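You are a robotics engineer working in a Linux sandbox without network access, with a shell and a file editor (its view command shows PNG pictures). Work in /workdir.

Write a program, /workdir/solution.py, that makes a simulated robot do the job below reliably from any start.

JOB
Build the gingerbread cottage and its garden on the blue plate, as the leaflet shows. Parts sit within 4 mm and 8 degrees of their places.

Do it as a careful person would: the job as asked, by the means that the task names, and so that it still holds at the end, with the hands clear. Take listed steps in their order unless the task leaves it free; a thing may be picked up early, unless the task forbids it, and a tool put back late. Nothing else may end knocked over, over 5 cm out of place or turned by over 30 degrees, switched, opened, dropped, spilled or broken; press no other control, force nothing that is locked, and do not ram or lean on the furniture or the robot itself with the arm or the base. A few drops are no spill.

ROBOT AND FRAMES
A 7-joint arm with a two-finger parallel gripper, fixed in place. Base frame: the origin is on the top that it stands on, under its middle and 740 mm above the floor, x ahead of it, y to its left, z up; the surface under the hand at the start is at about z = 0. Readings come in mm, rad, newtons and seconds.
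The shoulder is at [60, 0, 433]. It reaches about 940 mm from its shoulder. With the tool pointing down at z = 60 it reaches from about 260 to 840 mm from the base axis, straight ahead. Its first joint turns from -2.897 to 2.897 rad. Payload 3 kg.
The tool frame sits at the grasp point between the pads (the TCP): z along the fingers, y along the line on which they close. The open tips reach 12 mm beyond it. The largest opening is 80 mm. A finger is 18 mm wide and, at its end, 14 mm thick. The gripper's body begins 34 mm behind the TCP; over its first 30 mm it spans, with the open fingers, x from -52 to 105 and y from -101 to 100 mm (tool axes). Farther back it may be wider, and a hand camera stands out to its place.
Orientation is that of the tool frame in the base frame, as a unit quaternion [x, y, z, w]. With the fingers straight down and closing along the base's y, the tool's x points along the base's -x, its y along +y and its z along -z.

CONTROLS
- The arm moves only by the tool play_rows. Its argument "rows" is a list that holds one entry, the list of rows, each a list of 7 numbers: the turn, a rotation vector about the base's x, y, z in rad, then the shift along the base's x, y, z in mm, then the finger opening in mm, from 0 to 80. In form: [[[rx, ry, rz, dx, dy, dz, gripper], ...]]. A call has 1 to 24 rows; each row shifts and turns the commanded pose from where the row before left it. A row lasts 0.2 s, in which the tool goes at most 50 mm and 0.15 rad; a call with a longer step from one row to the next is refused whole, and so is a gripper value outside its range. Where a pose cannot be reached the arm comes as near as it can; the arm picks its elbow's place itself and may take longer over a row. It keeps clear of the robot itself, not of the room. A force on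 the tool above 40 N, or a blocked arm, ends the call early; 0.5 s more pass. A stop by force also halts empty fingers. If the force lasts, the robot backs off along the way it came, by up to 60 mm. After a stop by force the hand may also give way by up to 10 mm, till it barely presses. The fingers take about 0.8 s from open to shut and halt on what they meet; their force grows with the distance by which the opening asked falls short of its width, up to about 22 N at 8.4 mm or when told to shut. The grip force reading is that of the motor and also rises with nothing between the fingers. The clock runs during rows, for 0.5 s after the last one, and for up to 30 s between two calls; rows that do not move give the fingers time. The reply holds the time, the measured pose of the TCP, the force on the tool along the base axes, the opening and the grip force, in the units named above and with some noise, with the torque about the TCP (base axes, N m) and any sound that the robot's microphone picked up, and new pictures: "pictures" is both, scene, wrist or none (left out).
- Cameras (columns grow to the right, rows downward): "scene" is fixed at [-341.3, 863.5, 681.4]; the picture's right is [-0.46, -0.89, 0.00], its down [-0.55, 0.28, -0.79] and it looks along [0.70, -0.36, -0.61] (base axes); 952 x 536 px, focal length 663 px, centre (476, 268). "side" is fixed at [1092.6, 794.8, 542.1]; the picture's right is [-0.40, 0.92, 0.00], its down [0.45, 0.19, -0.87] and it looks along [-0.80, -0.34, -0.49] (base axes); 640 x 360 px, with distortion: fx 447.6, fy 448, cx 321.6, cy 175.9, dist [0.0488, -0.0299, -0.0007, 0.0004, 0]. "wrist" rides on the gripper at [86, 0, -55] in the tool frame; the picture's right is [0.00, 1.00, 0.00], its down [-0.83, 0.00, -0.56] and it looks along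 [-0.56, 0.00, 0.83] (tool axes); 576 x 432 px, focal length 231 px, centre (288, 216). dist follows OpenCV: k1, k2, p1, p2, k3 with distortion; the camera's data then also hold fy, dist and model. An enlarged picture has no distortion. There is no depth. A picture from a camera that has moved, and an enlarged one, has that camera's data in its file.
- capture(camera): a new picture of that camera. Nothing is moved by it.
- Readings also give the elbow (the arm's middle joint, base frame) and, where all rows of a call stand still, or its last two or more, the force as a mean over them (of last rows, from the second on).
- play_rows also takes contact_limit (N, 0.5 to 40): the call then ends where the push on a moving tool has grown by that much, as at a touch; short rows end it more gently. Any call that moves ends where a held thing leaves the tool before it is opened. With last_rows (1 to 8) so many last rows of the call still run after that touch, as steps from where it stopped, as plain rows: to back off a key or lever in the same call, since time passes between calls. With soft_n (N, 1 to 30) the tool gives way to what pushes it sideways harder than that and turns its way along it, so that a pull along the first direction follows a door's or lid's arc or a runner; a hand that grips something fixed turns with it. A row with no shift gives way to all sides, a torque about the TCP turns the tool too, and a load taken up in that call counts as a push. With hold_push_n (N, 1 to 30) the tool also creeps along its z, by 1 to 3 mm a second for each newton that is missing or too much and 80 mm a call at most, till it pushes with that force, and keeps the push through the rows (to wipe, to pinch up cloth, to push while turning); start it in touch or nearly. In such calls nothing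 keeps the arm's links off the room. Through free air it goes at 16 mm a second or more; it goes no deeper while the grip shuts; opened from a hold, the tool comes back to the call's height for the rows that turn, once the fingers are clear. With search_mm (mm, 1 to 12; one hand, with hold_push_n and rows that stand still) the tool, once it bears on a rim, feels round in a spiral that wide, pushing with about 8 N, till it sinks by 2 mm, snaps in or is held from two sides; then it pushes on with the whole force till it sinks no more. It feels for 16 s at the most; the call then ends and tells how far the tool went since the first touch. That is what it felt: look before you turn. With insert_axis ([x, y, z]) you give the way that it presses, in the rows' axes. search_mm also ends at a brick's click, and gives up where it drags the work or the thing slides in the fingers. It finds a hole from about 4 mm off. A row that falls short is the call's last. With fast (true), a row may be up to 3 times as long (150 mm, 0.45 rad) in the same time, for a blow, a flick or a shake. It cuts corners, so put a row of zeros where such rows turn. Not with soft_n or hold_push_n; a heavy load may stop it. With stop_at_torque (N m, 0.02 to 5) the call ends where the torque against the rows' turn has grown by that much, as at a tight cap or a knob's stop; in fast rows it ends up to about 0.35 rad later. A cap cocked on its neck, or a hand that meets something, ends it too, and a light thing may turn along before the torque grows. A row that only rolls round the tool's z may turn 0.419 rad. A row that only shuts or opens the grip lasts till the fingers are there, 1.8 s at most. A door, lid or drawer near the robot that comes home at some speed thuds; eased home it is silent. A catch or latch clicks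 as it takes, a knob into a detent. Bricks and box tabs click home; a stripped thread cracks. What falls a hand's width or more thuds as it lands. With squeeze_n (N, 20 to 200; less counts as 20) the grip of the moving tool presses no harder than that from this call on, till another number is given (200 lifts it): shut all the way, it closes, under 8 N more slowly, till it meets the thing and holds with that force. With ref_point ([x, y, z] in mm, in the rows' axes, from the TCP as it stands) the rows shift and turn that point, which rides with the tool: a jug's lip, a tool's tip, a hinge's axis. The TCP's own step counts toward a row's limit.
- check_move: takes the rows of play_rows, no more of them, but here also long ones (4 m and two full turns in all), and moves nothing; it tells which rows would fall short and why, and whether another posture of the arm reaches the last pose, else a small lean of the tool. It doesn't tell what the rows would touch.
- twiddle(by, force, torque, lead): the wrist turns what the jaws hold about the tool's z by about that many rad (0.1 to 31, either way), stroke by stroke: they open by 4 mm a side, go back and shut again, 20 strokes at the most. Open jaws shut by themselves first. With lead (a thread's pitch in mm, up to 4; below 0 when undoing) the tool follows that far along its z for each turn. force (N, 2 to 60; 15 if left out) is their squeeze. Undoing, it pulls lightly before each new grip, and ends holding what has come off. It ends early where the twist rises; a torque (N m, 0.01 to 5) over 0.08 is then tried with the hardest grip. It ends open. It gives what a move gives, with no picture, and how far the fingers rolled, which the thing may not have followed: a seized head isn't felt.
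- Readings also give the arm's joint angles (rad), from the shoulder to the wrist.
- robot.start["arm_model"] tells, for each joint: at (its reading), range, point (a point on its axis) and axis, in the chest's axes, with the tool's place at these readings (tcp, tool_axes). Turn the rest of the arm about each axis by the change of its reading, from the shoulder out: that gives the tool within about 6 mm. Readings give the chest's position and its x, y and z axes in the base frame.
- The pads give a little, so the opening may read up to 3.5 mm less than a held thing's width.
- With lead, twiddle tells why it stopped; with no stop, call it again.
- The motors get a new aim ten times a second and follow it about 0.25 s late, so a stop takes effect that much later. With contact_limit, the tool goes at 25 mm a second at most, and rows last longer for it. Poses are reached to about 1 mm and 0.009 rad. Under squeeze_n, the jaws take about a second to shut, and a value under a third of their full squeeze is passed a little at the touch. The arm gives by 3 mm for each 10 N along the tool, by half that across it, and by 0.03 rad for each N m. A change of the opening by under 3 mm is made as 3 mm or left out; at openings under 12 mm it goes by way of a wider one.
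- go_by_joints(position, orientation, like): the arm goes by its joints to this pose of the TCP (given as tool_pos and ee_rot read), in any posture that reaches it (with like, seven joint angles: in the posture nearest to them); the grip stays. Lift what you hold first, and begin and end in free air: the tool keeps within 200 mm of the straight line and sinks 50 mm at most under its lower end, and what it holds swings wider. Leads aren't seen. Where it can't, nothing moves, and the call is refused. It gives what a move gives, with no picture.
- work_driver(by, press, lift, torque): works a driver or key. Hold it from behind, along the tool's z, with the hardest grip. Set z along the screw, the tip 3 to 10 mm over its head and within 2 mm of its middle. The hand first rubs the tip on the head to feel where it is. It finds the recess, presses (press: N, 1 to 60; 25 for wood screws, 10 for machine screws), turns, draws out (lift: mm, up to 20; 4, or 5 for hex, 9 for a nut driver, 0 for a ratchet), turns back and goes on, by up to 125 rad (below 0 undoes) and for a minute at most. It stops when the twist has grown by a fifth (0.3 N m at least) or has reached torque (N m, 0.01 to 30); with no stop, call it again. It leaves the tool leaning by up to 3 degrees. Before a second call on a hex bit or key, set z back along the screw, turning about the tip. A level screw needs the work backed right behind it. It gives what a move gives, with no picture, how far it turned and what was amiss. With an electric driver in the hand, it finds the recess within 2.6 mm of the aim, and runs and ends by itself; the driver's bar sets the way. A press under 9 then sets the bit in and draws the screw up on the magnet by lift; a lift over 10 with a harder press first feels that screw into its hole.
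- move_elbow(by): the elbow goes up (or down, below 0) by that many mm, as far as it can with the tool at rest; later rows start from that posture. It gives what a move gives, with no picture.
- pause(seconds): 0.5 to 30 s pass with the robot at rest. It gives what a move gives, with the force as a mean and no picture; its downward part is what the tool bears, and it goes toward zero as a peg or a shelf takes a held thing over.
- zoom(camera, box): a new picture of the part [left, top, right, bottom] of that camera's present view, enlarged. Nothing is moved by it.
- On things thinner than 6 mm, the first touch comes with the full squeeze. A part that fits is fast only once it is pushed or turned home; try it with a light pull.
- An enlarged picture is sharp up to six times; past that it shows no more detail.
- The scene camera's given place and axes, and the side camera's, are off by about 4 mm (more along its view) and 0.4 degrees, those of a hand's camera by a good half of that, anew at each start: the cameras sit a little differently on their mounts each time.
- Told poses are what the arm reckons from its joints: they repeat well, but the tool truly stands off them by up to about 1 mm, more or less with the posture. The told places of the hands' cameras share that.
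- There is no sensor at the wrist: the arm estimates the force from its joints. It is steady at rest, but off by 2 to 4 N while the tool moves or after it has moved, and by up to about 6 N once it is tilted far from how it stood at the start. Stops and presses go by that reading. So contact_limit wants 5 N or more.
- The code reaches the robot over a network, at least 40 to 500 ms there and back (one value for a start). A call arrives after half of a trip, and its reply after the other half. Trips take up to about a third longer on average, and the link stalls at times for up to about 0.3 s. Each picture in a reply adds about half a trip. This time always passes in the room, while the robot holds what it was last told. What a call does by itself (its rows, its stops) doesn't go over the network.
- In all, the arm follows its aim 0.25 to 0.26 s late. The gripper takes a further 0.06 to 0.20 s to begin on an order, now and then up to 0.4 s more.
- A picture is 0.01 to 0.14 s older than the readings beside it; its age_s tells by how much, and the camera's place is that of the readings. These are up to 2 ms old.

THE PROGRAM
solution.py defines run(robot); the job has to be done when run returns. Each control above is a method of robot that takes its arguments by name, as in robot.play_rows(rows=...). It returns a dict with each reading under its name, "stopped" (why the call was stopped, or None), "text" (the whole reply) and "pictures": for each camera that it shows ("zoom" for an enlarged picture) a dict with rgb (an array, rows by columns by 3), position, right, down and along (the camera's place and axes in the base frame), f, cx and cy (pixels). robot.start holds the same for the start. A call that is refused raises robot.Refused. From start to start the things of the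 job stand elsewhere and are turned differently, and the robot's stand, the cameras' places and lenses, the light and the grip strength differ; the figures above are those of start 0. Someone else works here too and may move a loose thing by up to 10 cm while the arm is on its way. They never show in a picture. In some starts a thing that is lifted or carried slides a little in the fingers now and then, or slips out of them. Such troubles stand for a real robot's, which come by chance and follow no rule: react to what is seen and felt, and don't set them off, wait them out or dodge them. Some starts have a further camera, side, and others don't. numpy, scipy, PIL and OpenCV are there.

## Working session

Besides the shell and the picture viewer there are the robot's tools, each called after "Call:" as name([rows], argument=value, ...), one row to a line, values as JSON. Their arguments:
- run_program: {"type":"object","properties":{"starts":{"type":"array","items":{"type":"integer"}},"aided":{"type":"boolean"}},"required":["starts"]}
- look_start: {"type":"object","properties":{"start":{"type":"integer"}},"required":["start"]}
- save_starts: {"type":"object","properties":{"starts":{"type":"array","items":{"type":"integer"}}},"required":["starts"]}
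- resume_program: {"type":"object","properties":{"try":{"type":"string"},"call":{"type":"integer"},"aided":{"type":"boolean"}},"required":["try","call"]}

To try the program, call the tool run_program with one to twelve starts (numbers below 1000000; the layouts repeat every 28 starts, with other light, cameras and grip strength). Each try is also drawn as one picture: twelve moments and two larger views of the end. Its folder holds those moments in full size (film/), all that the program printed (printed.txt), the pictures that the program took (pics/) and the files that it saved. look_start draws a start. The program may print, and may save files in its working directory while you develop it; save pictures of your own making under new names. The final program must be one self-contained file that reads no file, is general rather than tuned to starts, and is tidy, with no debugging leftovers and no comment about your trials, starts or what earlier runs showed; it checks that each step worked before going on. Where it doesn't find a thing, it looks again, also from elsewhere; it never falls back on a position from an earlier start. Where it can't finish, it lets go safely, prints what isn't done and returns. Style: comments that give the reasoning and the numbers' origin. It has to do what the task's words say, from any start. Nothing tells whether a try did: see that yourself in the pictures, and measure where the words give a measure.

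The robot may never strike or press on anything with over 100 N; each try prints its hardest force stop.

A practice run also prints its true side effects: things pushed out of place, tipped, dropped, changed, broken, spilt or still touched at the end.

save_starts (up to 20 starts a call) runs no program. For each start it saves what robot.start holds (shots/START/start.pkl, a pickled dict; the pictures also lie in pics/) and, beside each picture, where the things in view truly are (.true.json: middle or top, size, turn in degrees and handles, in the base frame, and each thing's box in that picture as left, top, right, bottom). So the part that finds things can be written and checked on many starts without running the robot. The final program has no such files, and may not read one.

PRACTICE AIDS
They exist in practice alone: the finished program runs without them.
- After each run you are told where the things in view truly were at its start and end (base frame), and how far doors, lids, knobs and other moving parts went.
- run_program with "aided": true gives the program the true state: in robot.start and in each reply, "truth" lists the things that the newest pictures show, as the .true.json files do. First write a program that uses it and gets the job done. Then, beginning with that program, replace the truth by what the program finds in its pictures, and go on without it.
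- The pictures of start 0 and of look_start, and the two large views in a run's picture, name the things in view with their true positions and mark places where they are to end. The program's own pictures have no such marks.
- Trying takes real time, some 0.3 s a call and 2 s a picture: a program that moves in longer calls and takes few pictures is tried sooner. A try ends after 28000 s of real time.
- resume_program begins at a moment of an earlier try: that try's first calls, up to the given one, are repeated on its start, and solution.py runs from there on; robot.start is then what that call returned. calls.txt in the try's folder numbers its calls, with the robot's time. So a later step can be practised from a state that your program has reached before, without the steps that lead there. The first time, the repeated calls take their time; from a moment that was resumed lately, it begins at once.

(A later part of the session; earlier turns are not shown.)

View /workdir/dev/a.jpg

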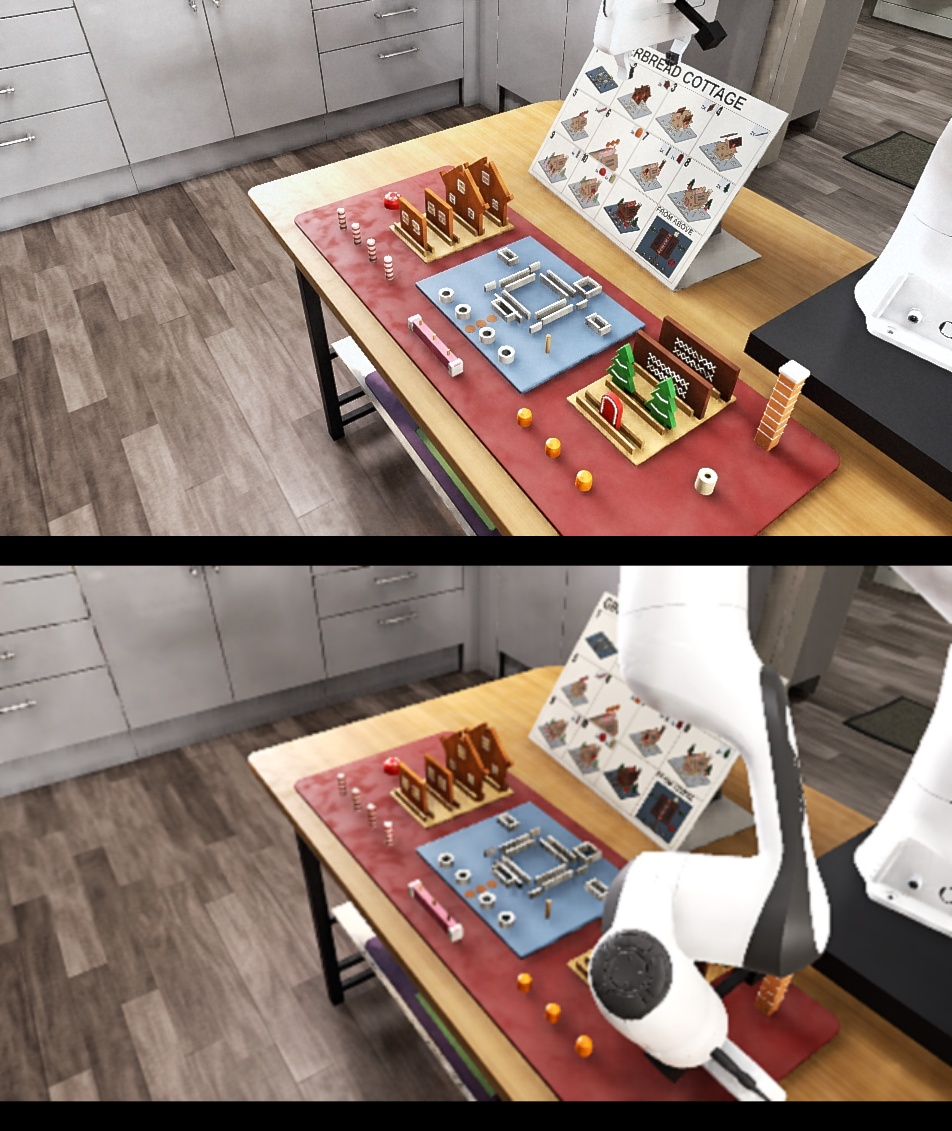

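```bash
cd /workdir && python3 - <<'EOF'
import pickle,numpy as np,cv2
np.set_printoptions(suppress=True,precision=1,linewidth=200)
ims=[]
for s in range(28):
    st=pickle.load(open(f'shots/{s}/start.pkl','rb'))
    if s==0: print(st.keys()); print(st['arm_model'])
    if s in(0,3,6,9,12,25,26,27): print(s,st['chest position'],st['tool_pos'],np.array(st['joint angles']))
    p=st['pictures']['scene']; R=np.array([p['right'],p['down'],p['along']]); c=np.array(p['position'])
    # rectify to plane z=100
    xs,ys=np.meshgrid(np.arange(-300,400,2.),np.arange(400,-200,-2.))
    P=np.dstack([xs,ys,np.full_like(xs,100)]); q=(P-c)@R.T; u=q[...,0]/q[...,2]*p['f']+p['cx']; v=q[...,1]/q[...,2]*p['f']+p['cy']
    im=cv2.remap(p['rgb'][...,::-1].copy(),u.astype('f4'),v.astype('f4'),1)
    for x in(0,100,200): cv2.line(im,(int((x+300)/2),0),(int((x+300)/2),300),(0,255,0),1)
    for y in(0,100,200): cv2.line(im,(0,int((400-y)/2)),(350,int((400-y)/2)),(0,255,0),1)
    cv2.putText(im,str(s),(5,20),0,0.6,(0,255,255),2); ims.append(im)
sel=[0,3,6,9,12,15,18,21,22,25,26,27]
cv2.imwrite('dev/a.jpg',np.vstack([np.hstack([ims[i] for i in sel[k:k+4]]) for k in(0,4,8)]))
EOF
```

```text
dict_keys(['stopped', 'text', 'clock', 'tool_pos', 'ee_rot', 'wrist_force', 'ft_torque', 'width', 'grasp_force', 'joint angles', 'elbow', 'chest position', 'chest axes', 'pictures', 'arm_model'])
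{'at': [1.07024, -0.25883, 0.02548, 2.62794, 0.01222, 0.77231, 1.08839], 'range': [[-2.86234, 2.86234], [-1.72788, 1.72788], [-2.86234, 2.86234], [0.10472, 3.03687], [-2.86234, 2.86234], [-0.57596, 3.12414], [-3.64774, 2.07694]], 'point': [[60.0, 0.0, 0.0], [60.0, 0.0, 0.0], [21.2, -70.9, 305.5], [57.6, 0.0, 326.6], [208.7, 290.1, 109.1], [208.7, 290.1, 109.1], [249.5, 368.1, 2.2]], 'axis': [[0.0, 0.0, 1.0], [-0.8773, 0.4799, 0.0], [-0.1228, -0.2245, 0.9667], [-0.8889, 0.4581, -0.0065], [0.3238, 0.6182, -0.7163], [-0.8849, 0.4658, 0.0019], [-0.0017, 0.001, -1.0]], 'slides': [False, False, False, False, False, False, False], 'tcp': [249.3, 368.2, -97.8], 'tool_axes': [[-1.0, 0.002, 0.0017], [0.002, 1.0, 0.001], [-0.0017, 0.001, -1.0]]}
0 [0.1, 0.1, 432.9] [249.2, 368.2, 335.1] [ 1.1 -0.3  0.   2.6  0.   0.8  1.1]
3 [-0.0, -0.0, 432.8] [30.1, 424.8, 323.1] [ 1.  -0.2  0.6  2.6  0.2  0.8  1.5]
6 [-0.1, -0.1, 433.0] [474.7, 101.5, 312.4] [ 0.2 -0.2  0.   2.6  0.   0.7  0.2]
9 [-0.1, -0.1, 433.0] [-20.9, 476.9, 337.8] [ 1.1 -0.1  0.7  2.4  0.1  0.8  1.7]
12 [-0.1, -0.1, 433.0] [-24.1, 470.0, 311.5] [ 1.4 -0.   0.3  2.4  0.   0.7  1.7]
25 [-0.2, 0.0, 433.0] [542.1, -139.7, 246.0] [-0.4  0.2  0.1  2.4 -0.   0.6 -0.2]
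26 [-0.0, 0.0, 433.0] [50.9, 385.8, 260.3] [ 1.1 -0.2  0.5  2.8  0.2  0.5  1.5]
27 [0.1, 0.1, 432.8] [327.7, 373.7, 285.4] [ 0.9 -0.   0.   2.5  0.   0.6  0.9]
```

View /workdir/dev/a.jpg

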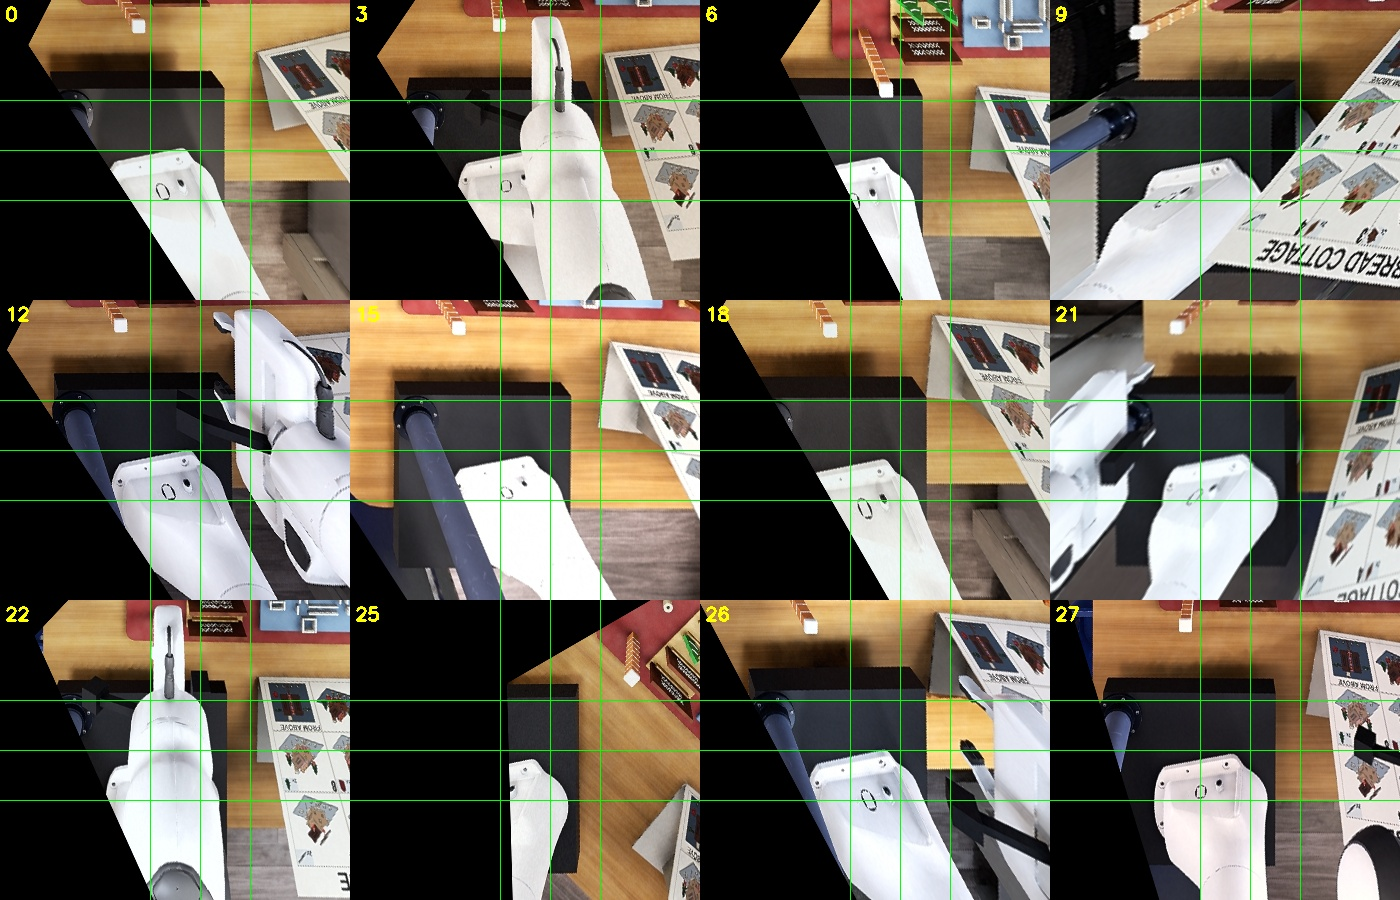

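```bash
cd /workdir; ls; wc -l src/*.py dev/*.py; cat src/p1_shapes.py
```

```text
dev
mk.py
pics
runs
shots
solution.py
src
start0
  263 src/p1_shapes.py
  215 src/p2_fit.py
  139 src/p3_arm.py
  134 src/p5_plan.py
  186 src/p6_build.py
   22 dev/cal.py
   24 dev/col.py
   23 dev/exp_frag.py
   25 dev/exp_grip.py
   35 dev/exp_ridge.py
   40 dev/explib.py
   13 dev/f2.py
   20 dev/f3.py
   10 dev/f4.py
   15 dev/f5.py
   25 dev/f6.py
   15 dev/f7.py
   34 dev/fitplate.py
   92 dev/harness.py
   20 dev/layout.py
   16 dev/logs.py
   98 dev/mfit.py
   11 dev/mont.py
   19 dev/ov.py
   22 dev/prog1.py
   22 dev/prog2.py
   32 dev/prog3.py
   34 dev/prog4.py
   14 dev/rel.py
   18 dev/t.py
   25 dev/tools.py
   19 dev/tplan.py
 1680 total
"""Build the gingerbread cottage and its garden on the blue plate.

The kit's parts are known as solid models. They are found by colour, measured by fitting the
models' edges to pictures, and carried in the leaflet's order. Each part is measured again
before the grasp, in the fingers, and in its place. Units are mm, degrees, N and s.
"""
import itertools
from typing import NamedTuple

import cv2
import numpy as np
from numpy.linalg import inv, norm
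from scipy.spatial import ConvexHull
from scipy.spatial.transform import Rotation


# ---------------------------------------------------------------------------------------------
# Poses are 4 x 4 matrices.

def frame(rotation=np.eye(3), place=(0, 0, 0)):
    pose = np.eye(4)
    pose[:3, :3], pose[:3, 3] = rotation, place
    return pose


def shift(x, y, z):
    return frame(place=(x, y, z))


def turn(axis, degrees):
    return frame(Rotation.from_euler(axis, degrees, degrees=True).as_matrix())


def apply(pose, points):
    return np.asarray(points, float) @ pose[:3, :3].T + pose[:3, 3]


def twist(pose):
    """A pose as six numbers: the shift, then the rotation vector in degrees."""
    return np.r_[pose[:3, 3], Rotation.from_matrix(pose[:3, :3]).as_rotvec(degrees=True)]


def untwist(six):
    return frame(Rotation.from_rotvec(six[3:], degrees=True).as_matrix(), six[:3])


def heading(vector):
    return np.degrees(np.arctan2(vector[1], vector[0]))


def wrap(degrees):
    return (degrees + 180) % 360 - 180


def unit(vectors):
    return vectors / np.maximum(norm(vectors, axis=-1, keepdims=True), 1e-9)


# ---------------------------------------------------------------------------------------------
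# Shapes are unions of convex solids, each given by its colour and its corner points.

def box(x, y, z):
    return np.array(list(itertools.product(x, y, z)), float)


def slab(outline, y=(-4, 4)):
    """A prism over an outline in x and z. All the biscuits are 8 thick."""
    return np.array([(x, side, z) for x, z in outline for side in y], float)


def lathe(profile, x=0, y=0, sides=20):
    """A round solid about an upright axis, from (radius, height) pairs."""
    angles = np.arange(sides) * 2 * np.pi / sides
    return np.array([(x + r * np.cos(a), y + r * np.sin(a), z)
                     for r, z in profile for a in angles])


def both_sides(outline):
    return [outline, [(-x, z) for x, z in outline]]


class Shape:
    """Holds a model's bounding planes, points along its edges and points on its skin."""

    def __init__(self, solids, spacing=2.0):
        self.colours = [colour for colour, _ in solids]
        self.solids = [points for _, points in solids]
        self.corners = np.vstack(self.solids)
        self.middle = (self.corners.min(0) + self.corners.max(0)) / 2
        self.radius = norm(self.corners - self.middle, axis=1).max()
        hulls = [ConvexHull(points) for points in self.solids]
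        faces = [np.unique(hull.equations.round(4), axis=0) for hull in hulls]
        self.planes = np.vstack(faces)
        self.starts = np.cumsum([0] + [len(f) for f in faces[:-1]])
        edges = self._outside(np.vstack([self._edges(k, hull, spacing)
                                         for k, hull in enumerate(hulls)]))
        self.edge, self.tangent = edges[:, 1:4], edges[:, 4:7]
        self.face_a, self.face_b = edges[:, 7:10], edges[:, 10:13]
        self.edge_colour = np.array(self.colours)[edges[:, 0].astype(int)]
        skin = self._outside(np.vstack([self._skin(k, hull, spacing)
                                        for k, hull in enumerate(hulls)]))
        self.skin, self.normal = skin[:, 1:4], skin[:, 4:7]
        self.skin_colour = np.array(self.colours)[skin[:, 0].astype(int)]

    @staticmethod
    def _edges(index, hull, spacing):
        rows = []
        normals = hull.equations[:, :3]
        for i, corner in itertools.product(range(len(normals)), range(3)):
            j = hull.neighbors[i, corner]
            if j > i and normals[i] @ normals[j] < 0.9999:
                a, b = hull.points[np.delete(hull.simplices[i], corner)]
                count = max(1, int(norm(b - a) / spacing))
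                rows += [[index, *(a + (b - a) * (k + 0.5) / count), *unit(b - a),
                          *normals[i], *normals[j]] for k in range(count)]
        return np.array(rows)

    @staticmethod
    def _skin(index, hull, spacing):
        random = np.random.default_rng(index)
        triangles = hull.points[hull.simplices]
        sides = triangles[:, 1:] - triangles[:, :1]
        area = norm(np.cross(sides[:, 0], sides[:, 1]), axis=1) / 2
        count = int(area.sum() / (2 * spacing ** 2)) + 1
        chosen = random.choice(len(area), count, p=area / area.sum())
        points = (random.dirichlet((1, 1, 1), count)[:, :, None] * triangles[chosen]).sum(1)
        return np.c_[np.full(count, index), points, hull.equations[chosen, :3]]

    def _outside(self, rows):
        """Drops the points that lie on a seam or inside another solid of this shape."""
        depth = self.distances(rows[:, 1:4])
        depth[np.arange(len(rows)), rows[:, 0].astype(int)] = 1
        return rows[depth.min(1) > 0.05]

    def distances(self, points):
        """From each point to each solid: negative inside, and never too large outside."""
        heights = points @ self.planes[:, :3].T + self.planes[:, 3]
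        return np.maximum.reduceat(heights, self.starts, axis=1)

    def hides(self, points, eye, margin=-0.1):
        """Which points are behind this shape, grown by margin, as seen from eye."""
        hidden = np.zeros(len(points), bool)
        rays = unit(eye - points)
        near = norm(np.cross(self.middle - points, rays), axis=1) < self.radius + margin + 1
        if near.any():
            planes = self.planes.astype(np.float32)
            heights = points[near].astype(np.float32) @ planes[:, :3].T + (planes[:, 3] - margin)
            slopes = rays[near].astype(np.float32) @ planes[:, :3].T + 1e-9
            crossing = -heights / slopes
            enter = np.maximum.reduceat(np.where(slopes < 0, crossing, 0), self.starts, axis=1)
            leave = np.minimum.reduceat(np.where(slopes > 0, crossing, 1e9), self.starts, axis=1)
            before_eye = enter < norm(eye - points[near], axis=1)[:, None]
            hidden[near] = ((leave > enter + 0.2) & (leave > 0.8) & before_eye).any(1)
        return hidden


# ---------------------------------------------------------------------------------------------
# The kit, as measured in enlarged pictures. A part's origin is the middle of its foot. The
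# plate's origin is the middle of its top, with x to the right and y to the back in the leaflet.

PLATE_THICKNESS = 8
GABLE_Y = (59, -27)                   # back and front slot
WALL_X, HOUSE_Y = 44, 16
DOOR_AT, CHIMNEY_AT, PEG_AT = (0, -41), (30, 92), (98, -40)
TREES_AT = ((100, 50), (-100, 40))
POSTS_AT = ((-75, -93), (-30, -93), (30, -93), (75, -93))
EAVE = (60.5, 65)                     # x and z of the corner between a gable's slope and its stop
ROOF_LEAN = 50                        # of a laid roof panel, from upright
NOTCH_Z, RIDGE_HEIGHT, RIDGE_PEG_PITCH, STEM_HEIGHT = 96, 20, 36, 22


def plate_solids():
    solids = [("blue", box((-133.8, 133.8), (-112.1, 112.1), (-PLATE_THICKNESS, 0))),
              ("wood", lathe([(3, 0), (3, 30.5), (2, 32)], *PEG_AT, 12))]

    def rails(at, across, half_gap, half_length):
        """Two rails, 12 high, with a lead-in on the sides that face each other."""
        profile = [(0, 0), (4.8, 0), (4.8, 12), (2, 12), (0, 9)]
        for outline in both_sides([(half_gap + x, z) for x, z in profile]):
            points = slab(outline, (-half_length, half_length))
            solids.append(("white", (points if across == "x" else points[:, [1, 0, 2]]) + (*at, 0)))

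    for y in GABLE_Y:
        rails((0, y), "y", 4.8, 31.8)
        rails((0, y), "x", 52.8, 9.5)
    for x in (-WALL_X, WALL_X):
        rails((x, HOUSE_Y), "x", 4.8, 28)
    for at, half_x, half_y in [(DOOR_AT, 15.8, 4.8), (CHIMNEY_AT, 10.8, 10.8),
                               (TREES_AT[0], 11.8, 4.8), (TREES_AT[1], 11.8, 4.8)]:
        rails(at, "y", half_y, half_x)
        rails(at, "x", half_x, half_y + 4.8)
    solids += [("white", lathe([(11.2, 0), (11.2, 12)], *at)) for at in POSTS_AT]
    solids += [("orange", lathe([(8.1, 0), (8.1, 0.3)], 0, y)) for y in (-63, -82, -101)]
    return solids


def window(x, z, half):
    return "window", box((x - half, x + half), (-5, 5), (z - half, z + half))


def gable_solids():
    outlines = [[(-52, 0), (52, 0), (52, 47), (-52, 47)],
                [(-52, 47), (52, 47), (52, 72.2), (23.7, 96), (-23.7, 96), (-52, 72.2)]]
    for outline in ([(7, 96), (23.7, 96), (9.4, 108), (8.4, 108), (7, 105)],
                    [(52, 47), (66.2, 60.9), EAVE, (52, 72.2)],
                    [EAVE, (66.2, 60.9), (72, 66.6), (66.1, 71.6)]):
        outlines += both_sides(outline)
    return ([("ginger", slab(outline)) for outline in outlines]
            + [window(0, 71.5, 10), window(-29, 33.5, 8), window(29, 33.5, 8)])


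def tree_solids():
    tiers = [(11, 0, 11, 18), (24, 18, 10, 41), (18, 41, 6.5, 61), (12, 61, 0.6, 80)]
    return [("green", slab([(-a, low), (a, low), (b, high), (-b, high)]))
            for a, low, b, high in tiers]


def door_solids():
    arch = [(15 * np.cos(a), 36 + 15 * np.sin(a)) for a in np.linspace(0, np.pi, 11)]
    return [("red", slab([(-15, 0), (15, 0)] + arch))]


def ridge_solids():
    return ([("pink", box((-50.3, 50.3), (-6, 6), (0, RIDGE_HEIGHT)))]
            + [("white", box((50.3 * s, 57.8 * s), (-9, 9), (0, RIDGE_HEIGHT))) for s in (-1, 1)]
            + [("wood", lathe([(2.4, RIDGE_HEIGHT), (2.4, 28), (1.5, 29)], k * RIDGE_PEG_PITCH, 0, 8))
               for k in (-1, 0, 1)])


def post_solids():
    bands = [0, 2, 6, 11.5, 15.5, 21, 25, 30.5, 34.5, 40]
    return [(("white", "red")[k % 2], lathe([(6, low), (6, high)], sides=16))
            for k, (low, high) in enumerate(zip(bands, bands[1:]))]


PLATE = Shape(plate_solids(), 3.0)
SHAPES = {
    "gable": Shape(gable_solids()),
    "wall": Shape([("ginger", box((-38.3, 38.3), (-4, 4), (0, 66))),
                   window(-17, 37, 10), window(17, 37, 10)]),
    "roof panel": Shape([("brown", box((-60, 60), (-4, 4), (0, 58)))]),
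    "ridge": Shape(ridge_solids(), 1.5),
    "gumdrop": Shape([("orange", lathe([(9, 0), (9, 9), (8, 15), (4, 18)]))], 1.0),
    "chimney": Shape([("fudge", box((-10, 10), (-10, 10), (0, 120))),
                      ("white", box((-12, 12), (-12, 12), (120, 126)))]),
    "door": Shape(door_solids(), 1.5),
    "tree": Shape(tree_solids(), 1.5),
    "post": Shape(post_solids(), 1.0),
    "stem": Shape([("cream", lathe([(10, 0), (10, STEM_HEIGHT)]))], 1.0),
    "cap": Shape([("red", lathe([(18, 0), (18, 10), (14.5, 17), (6.5, 21)], sides=24))], 1.5),
}

# The hand in the tool frame, measured in side views. A finger is given with its pad's face
# at y = 0. The pads have a V-groove along z and one along x, which cross 3 beyond the TCP.
PAD_OUTLINE = [(-9, -6), (9, -6), (9, 8), (5, 12), (-5, 12), (-9, 8)]
FINGER = Shape([("black", slab(PAD_OUTLINE, (0, 9.5))), ("white", slab(PAD_OUTLINE, (9.5, 14.3))),
                ("white", np.vstack([box((-9, 9), (8, 15.5), [-6]), box((-9, 9), (17, 26), [-22])])),
                ("white", box((-10.5, 10.5), (12, 26), (-37, -22)))], 1.0)
HAND = Shape([("white", box((-20, 20), (-102, 102), (-115, -35))),            # body
              ("black", box((-53, -30), (-17, 17), (-82, -37))),              # box behind it
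              ("black", slab([(79, -66), (97, -43), (108, -62), (91, -86)], (-14, 14))),  # camera
              ("black", slab([(28, -85), (28, -101), (86, -80), (80, -66)], (-6, 6))),    # its arm
              ("white", lathe([(48, -260), (48, -100)], sides=12))], 5.0)     # wrist
```

```bash
cd /workdir; cat src/p2_fit.py src/p3_arm.py
```

```text
# ---------------------------------------------------------------------------------------------
# Measuring: uncertain poses are adjusted till the models' edges lie on the pictures' edges.

class Pose:
    """An uncertain pose: a guess and its spread along and about its own axes (0 = fixed)."""

    def __init__(self, guess, spread=(0,) * 6):
        self.value, self.guess = guess.copy(), guess.copy()
        self.spread = np.array(spread, float)

    def loosen(self, *spread):
        """Takes the present value as the guess for the next measurement."""
        self.guess, self.spread = self.value.copy(), np.array(spread, float)
        return self


def product(chain):
    pose = np.eye(4)
    for link in chain:
        pose = pose @ link.value
    return pose


class Body:
    """A shape at the end of a chain of poses that begins at the robot's base."""

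    def __init__(self, shape, *chain):
        self.shape, self.chain = shape, list(chain)

    @property
    def pose(self):
        return product(self.chain)

    def hides(self, points, eye, margin=-0.1):
        back = inv(self.pose)
        return self.shape.hides(apply(back, points), apply(back, eye), margin)


class View:
    """A picture, its camera's chain of poses, and the hand as it stood at that moment."""

    def __init__(self, picture, camera, tool, opening):
        self.rgb = cv2.GaussianBlur(picture["rgb"].astype(np.float32), (0, 0), 0.8)
        self.f, self.centre = picture["f"], np.array([picture["cx"], picture["cy"]])
        self.size = np.array(self.rgb.shape[1::-1])
        self.camera, self.tool = camera, tool
        self.fingers = [Body(FINGER, tool, Pose(turn("z", a) @ shift(0, opening / 2, 0)))
                        for a in (0, 180)]
        self.hand = self.fingers + [Body(HAND, tool)] * (tool not in camera)

    @property
    def eye(self):
        return product(self.camera)[:3, 3]

    def project(self, points):
        local = apply(inv(product(self.camera)), points)
        depth = np.maximum(local[..., 2], 1)
        return local[..., :2] / depth[..., None] * self.f + self.centre, depth

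    def shows(self, points, blockers):
        """Which points are in the picture and behind neither the hand nor a blocker."""
        pixels, depth = self.project(points)
        shown = (depth > 20) & (pixels > 4).all(1) & (pixels < self.size - 4).all(1)
        for body, margin in [(b, -0.1) for b in blockers] + [(b, 0.0) for b in self.hand]:
            shown[shown] = ~body.hides(points[shown], self.eye, margin)
        return shown

    def sample(self, pixels, image=None):
        """The image at an array of pixel places with two leading axes."""
        pixels = (pixels - 0.5).astype(np.float32)
        return cv2.remap(self.rgb if image is None else image, pixels[..., 0], pixels[..., 1],
                         cv2.INTER_LINEAR, borderMode=cv2.BORDER_REPLICATE)


class Outline:
    """The edges of one body that one view shows, with the picture's contrast across them."""

    STEP = 0.5  # px between the contrast's samples

    def __init__(self, view, body, blockers):
        shape, pose = body.shape, body.pose
        to_eye = unit(apply(inv(pose), view.eye) - shape.edge)
        a, b = (shape.face_a * to_eye).sum(1), (shape.face_b * to_eye).sum(1)
        rim = a * b < 0
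        # Faces that meet at under 45 degrees show no line, and faces seen edge-on a double one.
        crease = ((shape.face_a * shape.face_b).sum(1) < 0.7) & (np.minimum(a, b) > 0.15)
        chosen = np.flatnonzero(rim | crease)
        chosen = chosen[view.shows(apply(pose, shape.edge[chosen]), {body, *blockers})]
        self.view, self.body, self.chosen = view, body, chosen
        self.trust = np.where(rim[chosen], 1.0, 0.4)

    def look(self, reach):
        """Samples the contrast up to reach mm to either side of where the edges now fall."""
        view, pose = self.view, self.body.pose
        self.points = apply(pose, self.body.shape.edge[self.chosen])
        pixels, depth = view.project(self.points)
        ahead = self.points + 0.1 * self.body.shape.tangent[self.chosen] @ pose[:3, :3].T
        along = unit(view.project(ahead)[0] - pixels)
        across = along[:, ::-1] * (-1, 1)
        self.scale = view.f / np.median(depth)
        self.reach = max(reach * self.scale, 2.0)
        count = int(self.reach / self.STEP) + 2
        offsets = np.arange(-count - 2, count + 3) * self.STEP
        line = pixels[:, None] + offsets[:, None] * across[:, None]
        strip = sum(view.sample(line + k * along[:, None]) for k in (-2, 0, 2)) / 3
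        # Dividing by the brightness's root lets edges in the shade count like lit ones.
        self.contrast = (norm(strip[:, 4:] - strip[:, :-4], axis=2)
                         / np.sqrt(strip[:, 2:-2].max(2) / 128 + 0.15))
        self.offsets = offsets[2:-2]
        sideways = (across * (pixels - view.centre)).sum(1) / view.f
        self.gradient = (np.c_[across, -sideways] * (view.f / depth)[:, None]
                         @ product(view.camera)[:3, :3].T)

    def slopes(self, link):
        """How many px each edge point moves across its edge for each of the link's six axes."""
        total = np.zeros((len(self.points), 6))
        for chain, sign in ((self.body.chain, 1), (self.view.camera, -1)):
            if link in chain:
                pose = product(chain[:chain.index(link) + 1])
                gradient = self.gradient @ pose[:3, :3]
                lever = np.cross(apply(inv(pose), self.points), gradient) * np.pi / 180
                total += sign * np.c_[gradient, lever]
        return total

    def peaks(self):
        """The offset in px of the likeliest edge near each point, and its contrast."""
        left, middle, right = self.contrast[:, :-2], self.contrast[:, 1:-1], self.contrast[:, 2:]
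        offsets = self.offsets[1:-1]
        merit = (np.minimum(middle, 50) * (middle >= left) * (middle > right)
                 * np.exp(-(offsets / self.reach) ** 2))
        best = (np.arange(len(merit)), merit.argmax(1))
        bend = np.minimum(left[best] - 2 * middle[best] + right[best], -1e-6)
        fine = np.clip((left[best] - right[best]) / (2 * bend), -1, 1) * self.STEP
        return offsets[best[1]] + fine, middle[best] * (merit[best] > 0)


def outlines(sights, blockers):
    found = [Outline(view, body, blockers) for view, body in sights]
    return [outline for outline in found if len(outline.chosen) >= 5]


def hunt(sights, link, reach, blockers=()):
    """Moves one link to where most edges match, out of many trials within twice its spread."""
    lines = outlines(sights, blockers)
    if not lines:
        return
    random = np.random.default_rng(0)
    for line in lines:
        line.look(reach)
    slopes = [line.slopes(link) for line in lines]
    seeds = np.zeros((1, 6))
    for size in (2.0, 0.5, 0.15):
        trials = np.vstack([seeds, seeds[random.integers(len(seeds), size=2500)]
                            + random.uniform(-size, size, (2500, 6)) * link.spread])
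        score = np.zeros(len(trials))
        for line, slope in zip(lines, slopes):
            some = slice(None, None, len(slope) // 250 + 1)
            merit = (line.contrast / (line.contrast + 20))[some].astype(np.float32)
            blur = max(1.0, size * reach * line.scale / line.STEP / 30)
            merit = cv2.GaussianBlur(merit, (2 * int(3 * blur) + 1, 1), blur)
            merit = (merit - merit.mean(1, keepdims=True)) * line.trust[some, None]
            column = np.rint((trials @ slope[some].T - line.offsets[0]) / line.STEP).astype(int)
            column = np.clip(column, 0, len(line.offsets) - 1)
            score += merit[np.arange(len(merit)), column].sum(1) * some.step
        seeds = trials[np.argsort(-score)[:12]]
    link.value = link.value @ untwist(seeds[0])


def adjust(sights, links, reaches=(2.5, 2, 1.5, 1.2, 1, 1), blockers=()):
    """Least squares over the links, with edges sought within each reach (mm) in turn.

    Sights are (view, body) pairs. Returns the share of the edges that were found in place,
    and leaves each link's remaining uncertainty in its attribute doubt.
    """
    spread = np.concatenate([link.spread for link in links])
    free = spread > 0
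    lines, stiffness = [], np.diag(spread[free] ** -2)
    for number, reach in enumerate(reaches):
        if number % 3 == 0:
            lines = outlines(sights, blockers)
        drift = np.concatenate([twist(inv(link.guess) @ link.value) for link in links])
        stiffness = np.diag(spread[free] ** -2)
        pull = -stiffness @ drift[free]
        for line in lines:
            line.look(reach)
            offset, contrast = line.peaks()
            # An edge is good to 0.3 mm and 0.5 px; its errors run alike over some four points.
            weight = (line.trust * np.clip((contrast - 6) / 20, 0, 1)
                      / (1 + (offset / (0.4 * line.reach)) ** 2) ** 2
                      / (4 * (0.25 + (0.3 * line.scale) ** 2)))
            slopes = np.hstack([line.slopes(link) for link in links])[:, free]
            stiffness += slopes.T @ (slopes * weight[:, None])
            pull += slopes.T @ (weight * offset)
        step = np.zeros(len(spread))
        step[free] = np.linalg.solve(stiffness, pull)
        for link, six in zip(links, step.reshape(-1, 6)):
            link.value = link.value @ untwist(six)
    doubt = np.zeros(len(spread))
    doubt[free] = np.sqrt(np.diag(inv(stiffness)))
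    for link, six in zip(links, doubt.reshape(-1, 6)):
        link.doubt = six
    return support(lines)


def support(lines):
    """The share of the edge points that have a clear edge within 0.7 mm or 1.2 px."""
    found = total = 0.0
    for line in lines:
        line.look(1.5)
        offset, contrast = line.peaks()
        found += line.trust[(np.abs(offset) < max(0.7 * line.scale, 1.2)) & (contrast > 9)].sum()
        total += line.trust.sum()
    return found / total if total > 10 else 0.0


# ---------------------------------------------------------------------------------------------
# The arm and its cameras.

DOWN = frame(np.diag([-1.0, 1.0, -1.0]))  # fingers down, closing along the base's y
# The wrist camera in the tool frame as built; how it sits today is calibrated at the start.
MOUNT = frame(turn("y", -34.19)[:3, :3] @ turn("z", 90)[:3, :3], (85.7, 0, -55.4))
# From the arm's model: the wrist joint lies 207 behind the TCP and 88 beside the tool's axis,
# and can be 719 from the shoulder. The last joint turns 164 degrees either way from its middle.
WRIST_BACK, WRIST_ASIDE, FULL_STRETCH, FULL_ROLL = 207, 88, 719, 164


def yaw_and_lean(pose):
    """Splits the tool's orientation into a yaw and, in the yawed axes, a lean off the vertical."""
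    axis = np.cross((0, 0, -1), pose[:3, 2])
    lean = unit(axis) * np.degrees(np.arccos(np.clip(-pose[2, 2], -1, 1)))
    yaw = heading(Rotation.from_rotvec(-lean, degrees=True).apply(pose[:3, 1])) - 90
    return yaw, apply(turn("z", -yaw), lean)


def sweep(start, end, parts, laps=0):
    """Poses at these parts of a straight line. An upright load stays upright on the way."""
    (yaw_a, lean_a), (yaw_b, lean_b) = yaw_and_lean(start), yaw_and_lean(end)
    spin = wrap(yaw_b - yaw_a) + 360 * laps
    return [shift(*(start[:3, 3] + (end[:3, 3] - start[:3, 3]) * part))
            @ turn("z", yaw_a + spin * part)
            @ untwist(np.r_[0, 0, 0, lean_a + (lean_b - lean_a) * part]) @ DOWN for part in parts]


def row(start, end, opening):
    spin = Rotation.from_matrix(end[:3, :3] @ start[:3, :3].T).as_rotvec()
    return [float(v) for v in (*spin, *(end[:3, 3] - start[:3, 3]), opening)]


def camera_pose(picture):
    axes = np.array([picture["right"], picture["down"], picture["along"]]).T
    return frame(Rotation.from_matrix(axes).as_matrix(), picture["position"])


def viewpoint(target, yaw, height, slant=0.3, lean=0):
    """The tool pose that has the camera this high over target, set back by slant times that."""
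    pose = turn("z", yaw) @ DOWN @ turn("y", lean)
    camera = target + height * (np.array([0, 0, 1]) + slant * apply(turn("z", yaw), (-1, 0, 0)))
    pose[:3, 3] = camera - pose[:3, :3] @ MOUNT[:3, 3]
    return pose


class Arm:
    def __init__(self, robot):
        self.robot = robot
        self.note(robot.start)
        self.opening = 80.0
        self.lenses = robot.start["pictures"]
        self.shoulder = np.add(robot.start["chest position"], robot.start["arm_model"]["point"][1])
        # Spreads are the task's figures for how far the cameras sit off their told places.
        self.mount = Pose(MOUNT, (2, 2, 3, 0.3, 0.3, 0.3))
        self.scene = Pose(camera_pose(self.lenses["scene"]), (4, 4, 8, 0.4, 0.4, 0.4))
        # The wrist camera's told place has a constant offset in the base frame.
        told = camera_pose(self.lenses["wrist"]) @ inv(MOUNT)
        self.told_offset = told[:3, 3] - self.pose[:3, 3]

    def note(self, reply):
        self.pose = frame(Rotation.from_quat(reply["ee_rot"]).as_matrix(), reply["tool_pos"])
        self.width, self.stopped = reply["width"], reply["stopped"]

    def bearing(self, point):
        return heading(point - self.shoulder)

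    def posture(self, pose):
        """The wrist's distance from the shoulder and the last joint's angle off its middle."""
        x, z = pose[:3, 0], pose[:3, 2]
        line = pose[:3, 3] - WRIST_BACK * z - self.shoulder
        aside = line - (line @ z) * z
        roll = np.degrees(np.arctan2(np.cross(aside, x) @ z, -aside @ x))
        return np.hypot(line @ z, norm(aside) - WRIST_ASIDE), wrap(roll - 45)

    def path(self, start, end, speed, pace=0.13):
        """Poses up to speed mm and pace rad apart, turning the way that the last joint allows."""
        fine = np.linspace(0, 1, 17)
        rolls = np.array([self.posture(pose)[1] for pose in sweep(start, end, fine)])
        laps = 0
        if norm(twist(inv(start) @ end)[3:]) > 45:
            laps = round((rolls[-1] - rolls[0] - wrap(np.diff(rolls)).sum()) / 360)
        poses = sweep(start, end, fine, laps)
        angle = 16 * max(norm(row(a, b, 0)[:3]) for a, b in zip(poses, poses[1:]))
        count = int(max(norm(end[:3, 3] - start[:3, 3]) / speed, angle / pace)) + 1
        steps = np.arange(1.0, count + 1)
        if count > 1 and speed > 10:  # ease in and out
            steps = np.r_[1 / 3, steps[:-1], count - 1 / 3, count]
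        return sweep(start, end, steps / count, laps)

    def rows(self, waypoints, speed, pace=0.13):
        poses = [self.pose]
        for end in waypoints:
            poses += self.path(poses[-1], end, speed, pace)
        return [row(a, b, self.opening) for a, b in zip(poses, poses[1:])]

    def play(self, rows, **options):
        """Returns why the rows were stopped, or None."""
        self.note(self.robot.play_rows(rows=[rows], **options))
        return self.stopped

    def move(self, *waypoints, speed=45, **options):
        """Goes through the waypoints at up to speed mm a row. Returns why it stopped, or None."""
        while waypoints:
            # A call starts from the measured pose, so each is planned anew from there.
            count = max([1] + [k for k in range(1, len(waypoints) + 1)
                               if len(self.rows(waypoints[:k], speed)) <= 24])
            rows = self.rows(waypoints[:count], speed)
            for first in range(0, len(rows), 24):
                if self.play(rows[first:first + 24], **options):
                    return self.stopped
            waypoints = waypoints[count:]
        return None

    def grip(self, opening):
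        self.opening = float(min(opening, 80))
        self.play([[0.0] * 6 + [self.opening]] * 2)

    def look(self, camera, points=None, margin=8):
        """A view that is enlarged on the points as far as they allow, or the whole picture."""
        lens, tool = self.lenses[camera], Pose(self.pose)
        chain = [tool, self.mount] if camera == "wrist" else [self.scene]
        size = np.array(lens["rgb"].shape[1::-1])
        low, high = np.zeros(2), size
        if points is not None:
            pixels, depth = View(lens, chain, tool, self.width).project(points)
            pad = margin * lens["f"] / np.median(depth)
            low, high = np.clip([pixels.min(0) - pad, pixels.max(0) + pad], 0, size)
        half = size / 2 * np.clip(((high - low) / size).max(), 1 / 6, 1)
        middle = np.clip((low + high) / 2, half, size - half)
        corners = [int(v) for v in np.rint(np.r_[middle - half, middle + half])]
        picture = self.robot.zoom(camera=camera, box=corners)["pictures"]["zoom"]
        if camera == "wrist":
            # The camera's data are finer and fresher than the last reading of the tool's pose.
            self.pose = shift(*-self.told_offset) @ camera_pose(picture) @ inv(MOUNT)
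            tool.value = tool.guess = self.pose
        return View(picture, chain, tool, self.width)
```

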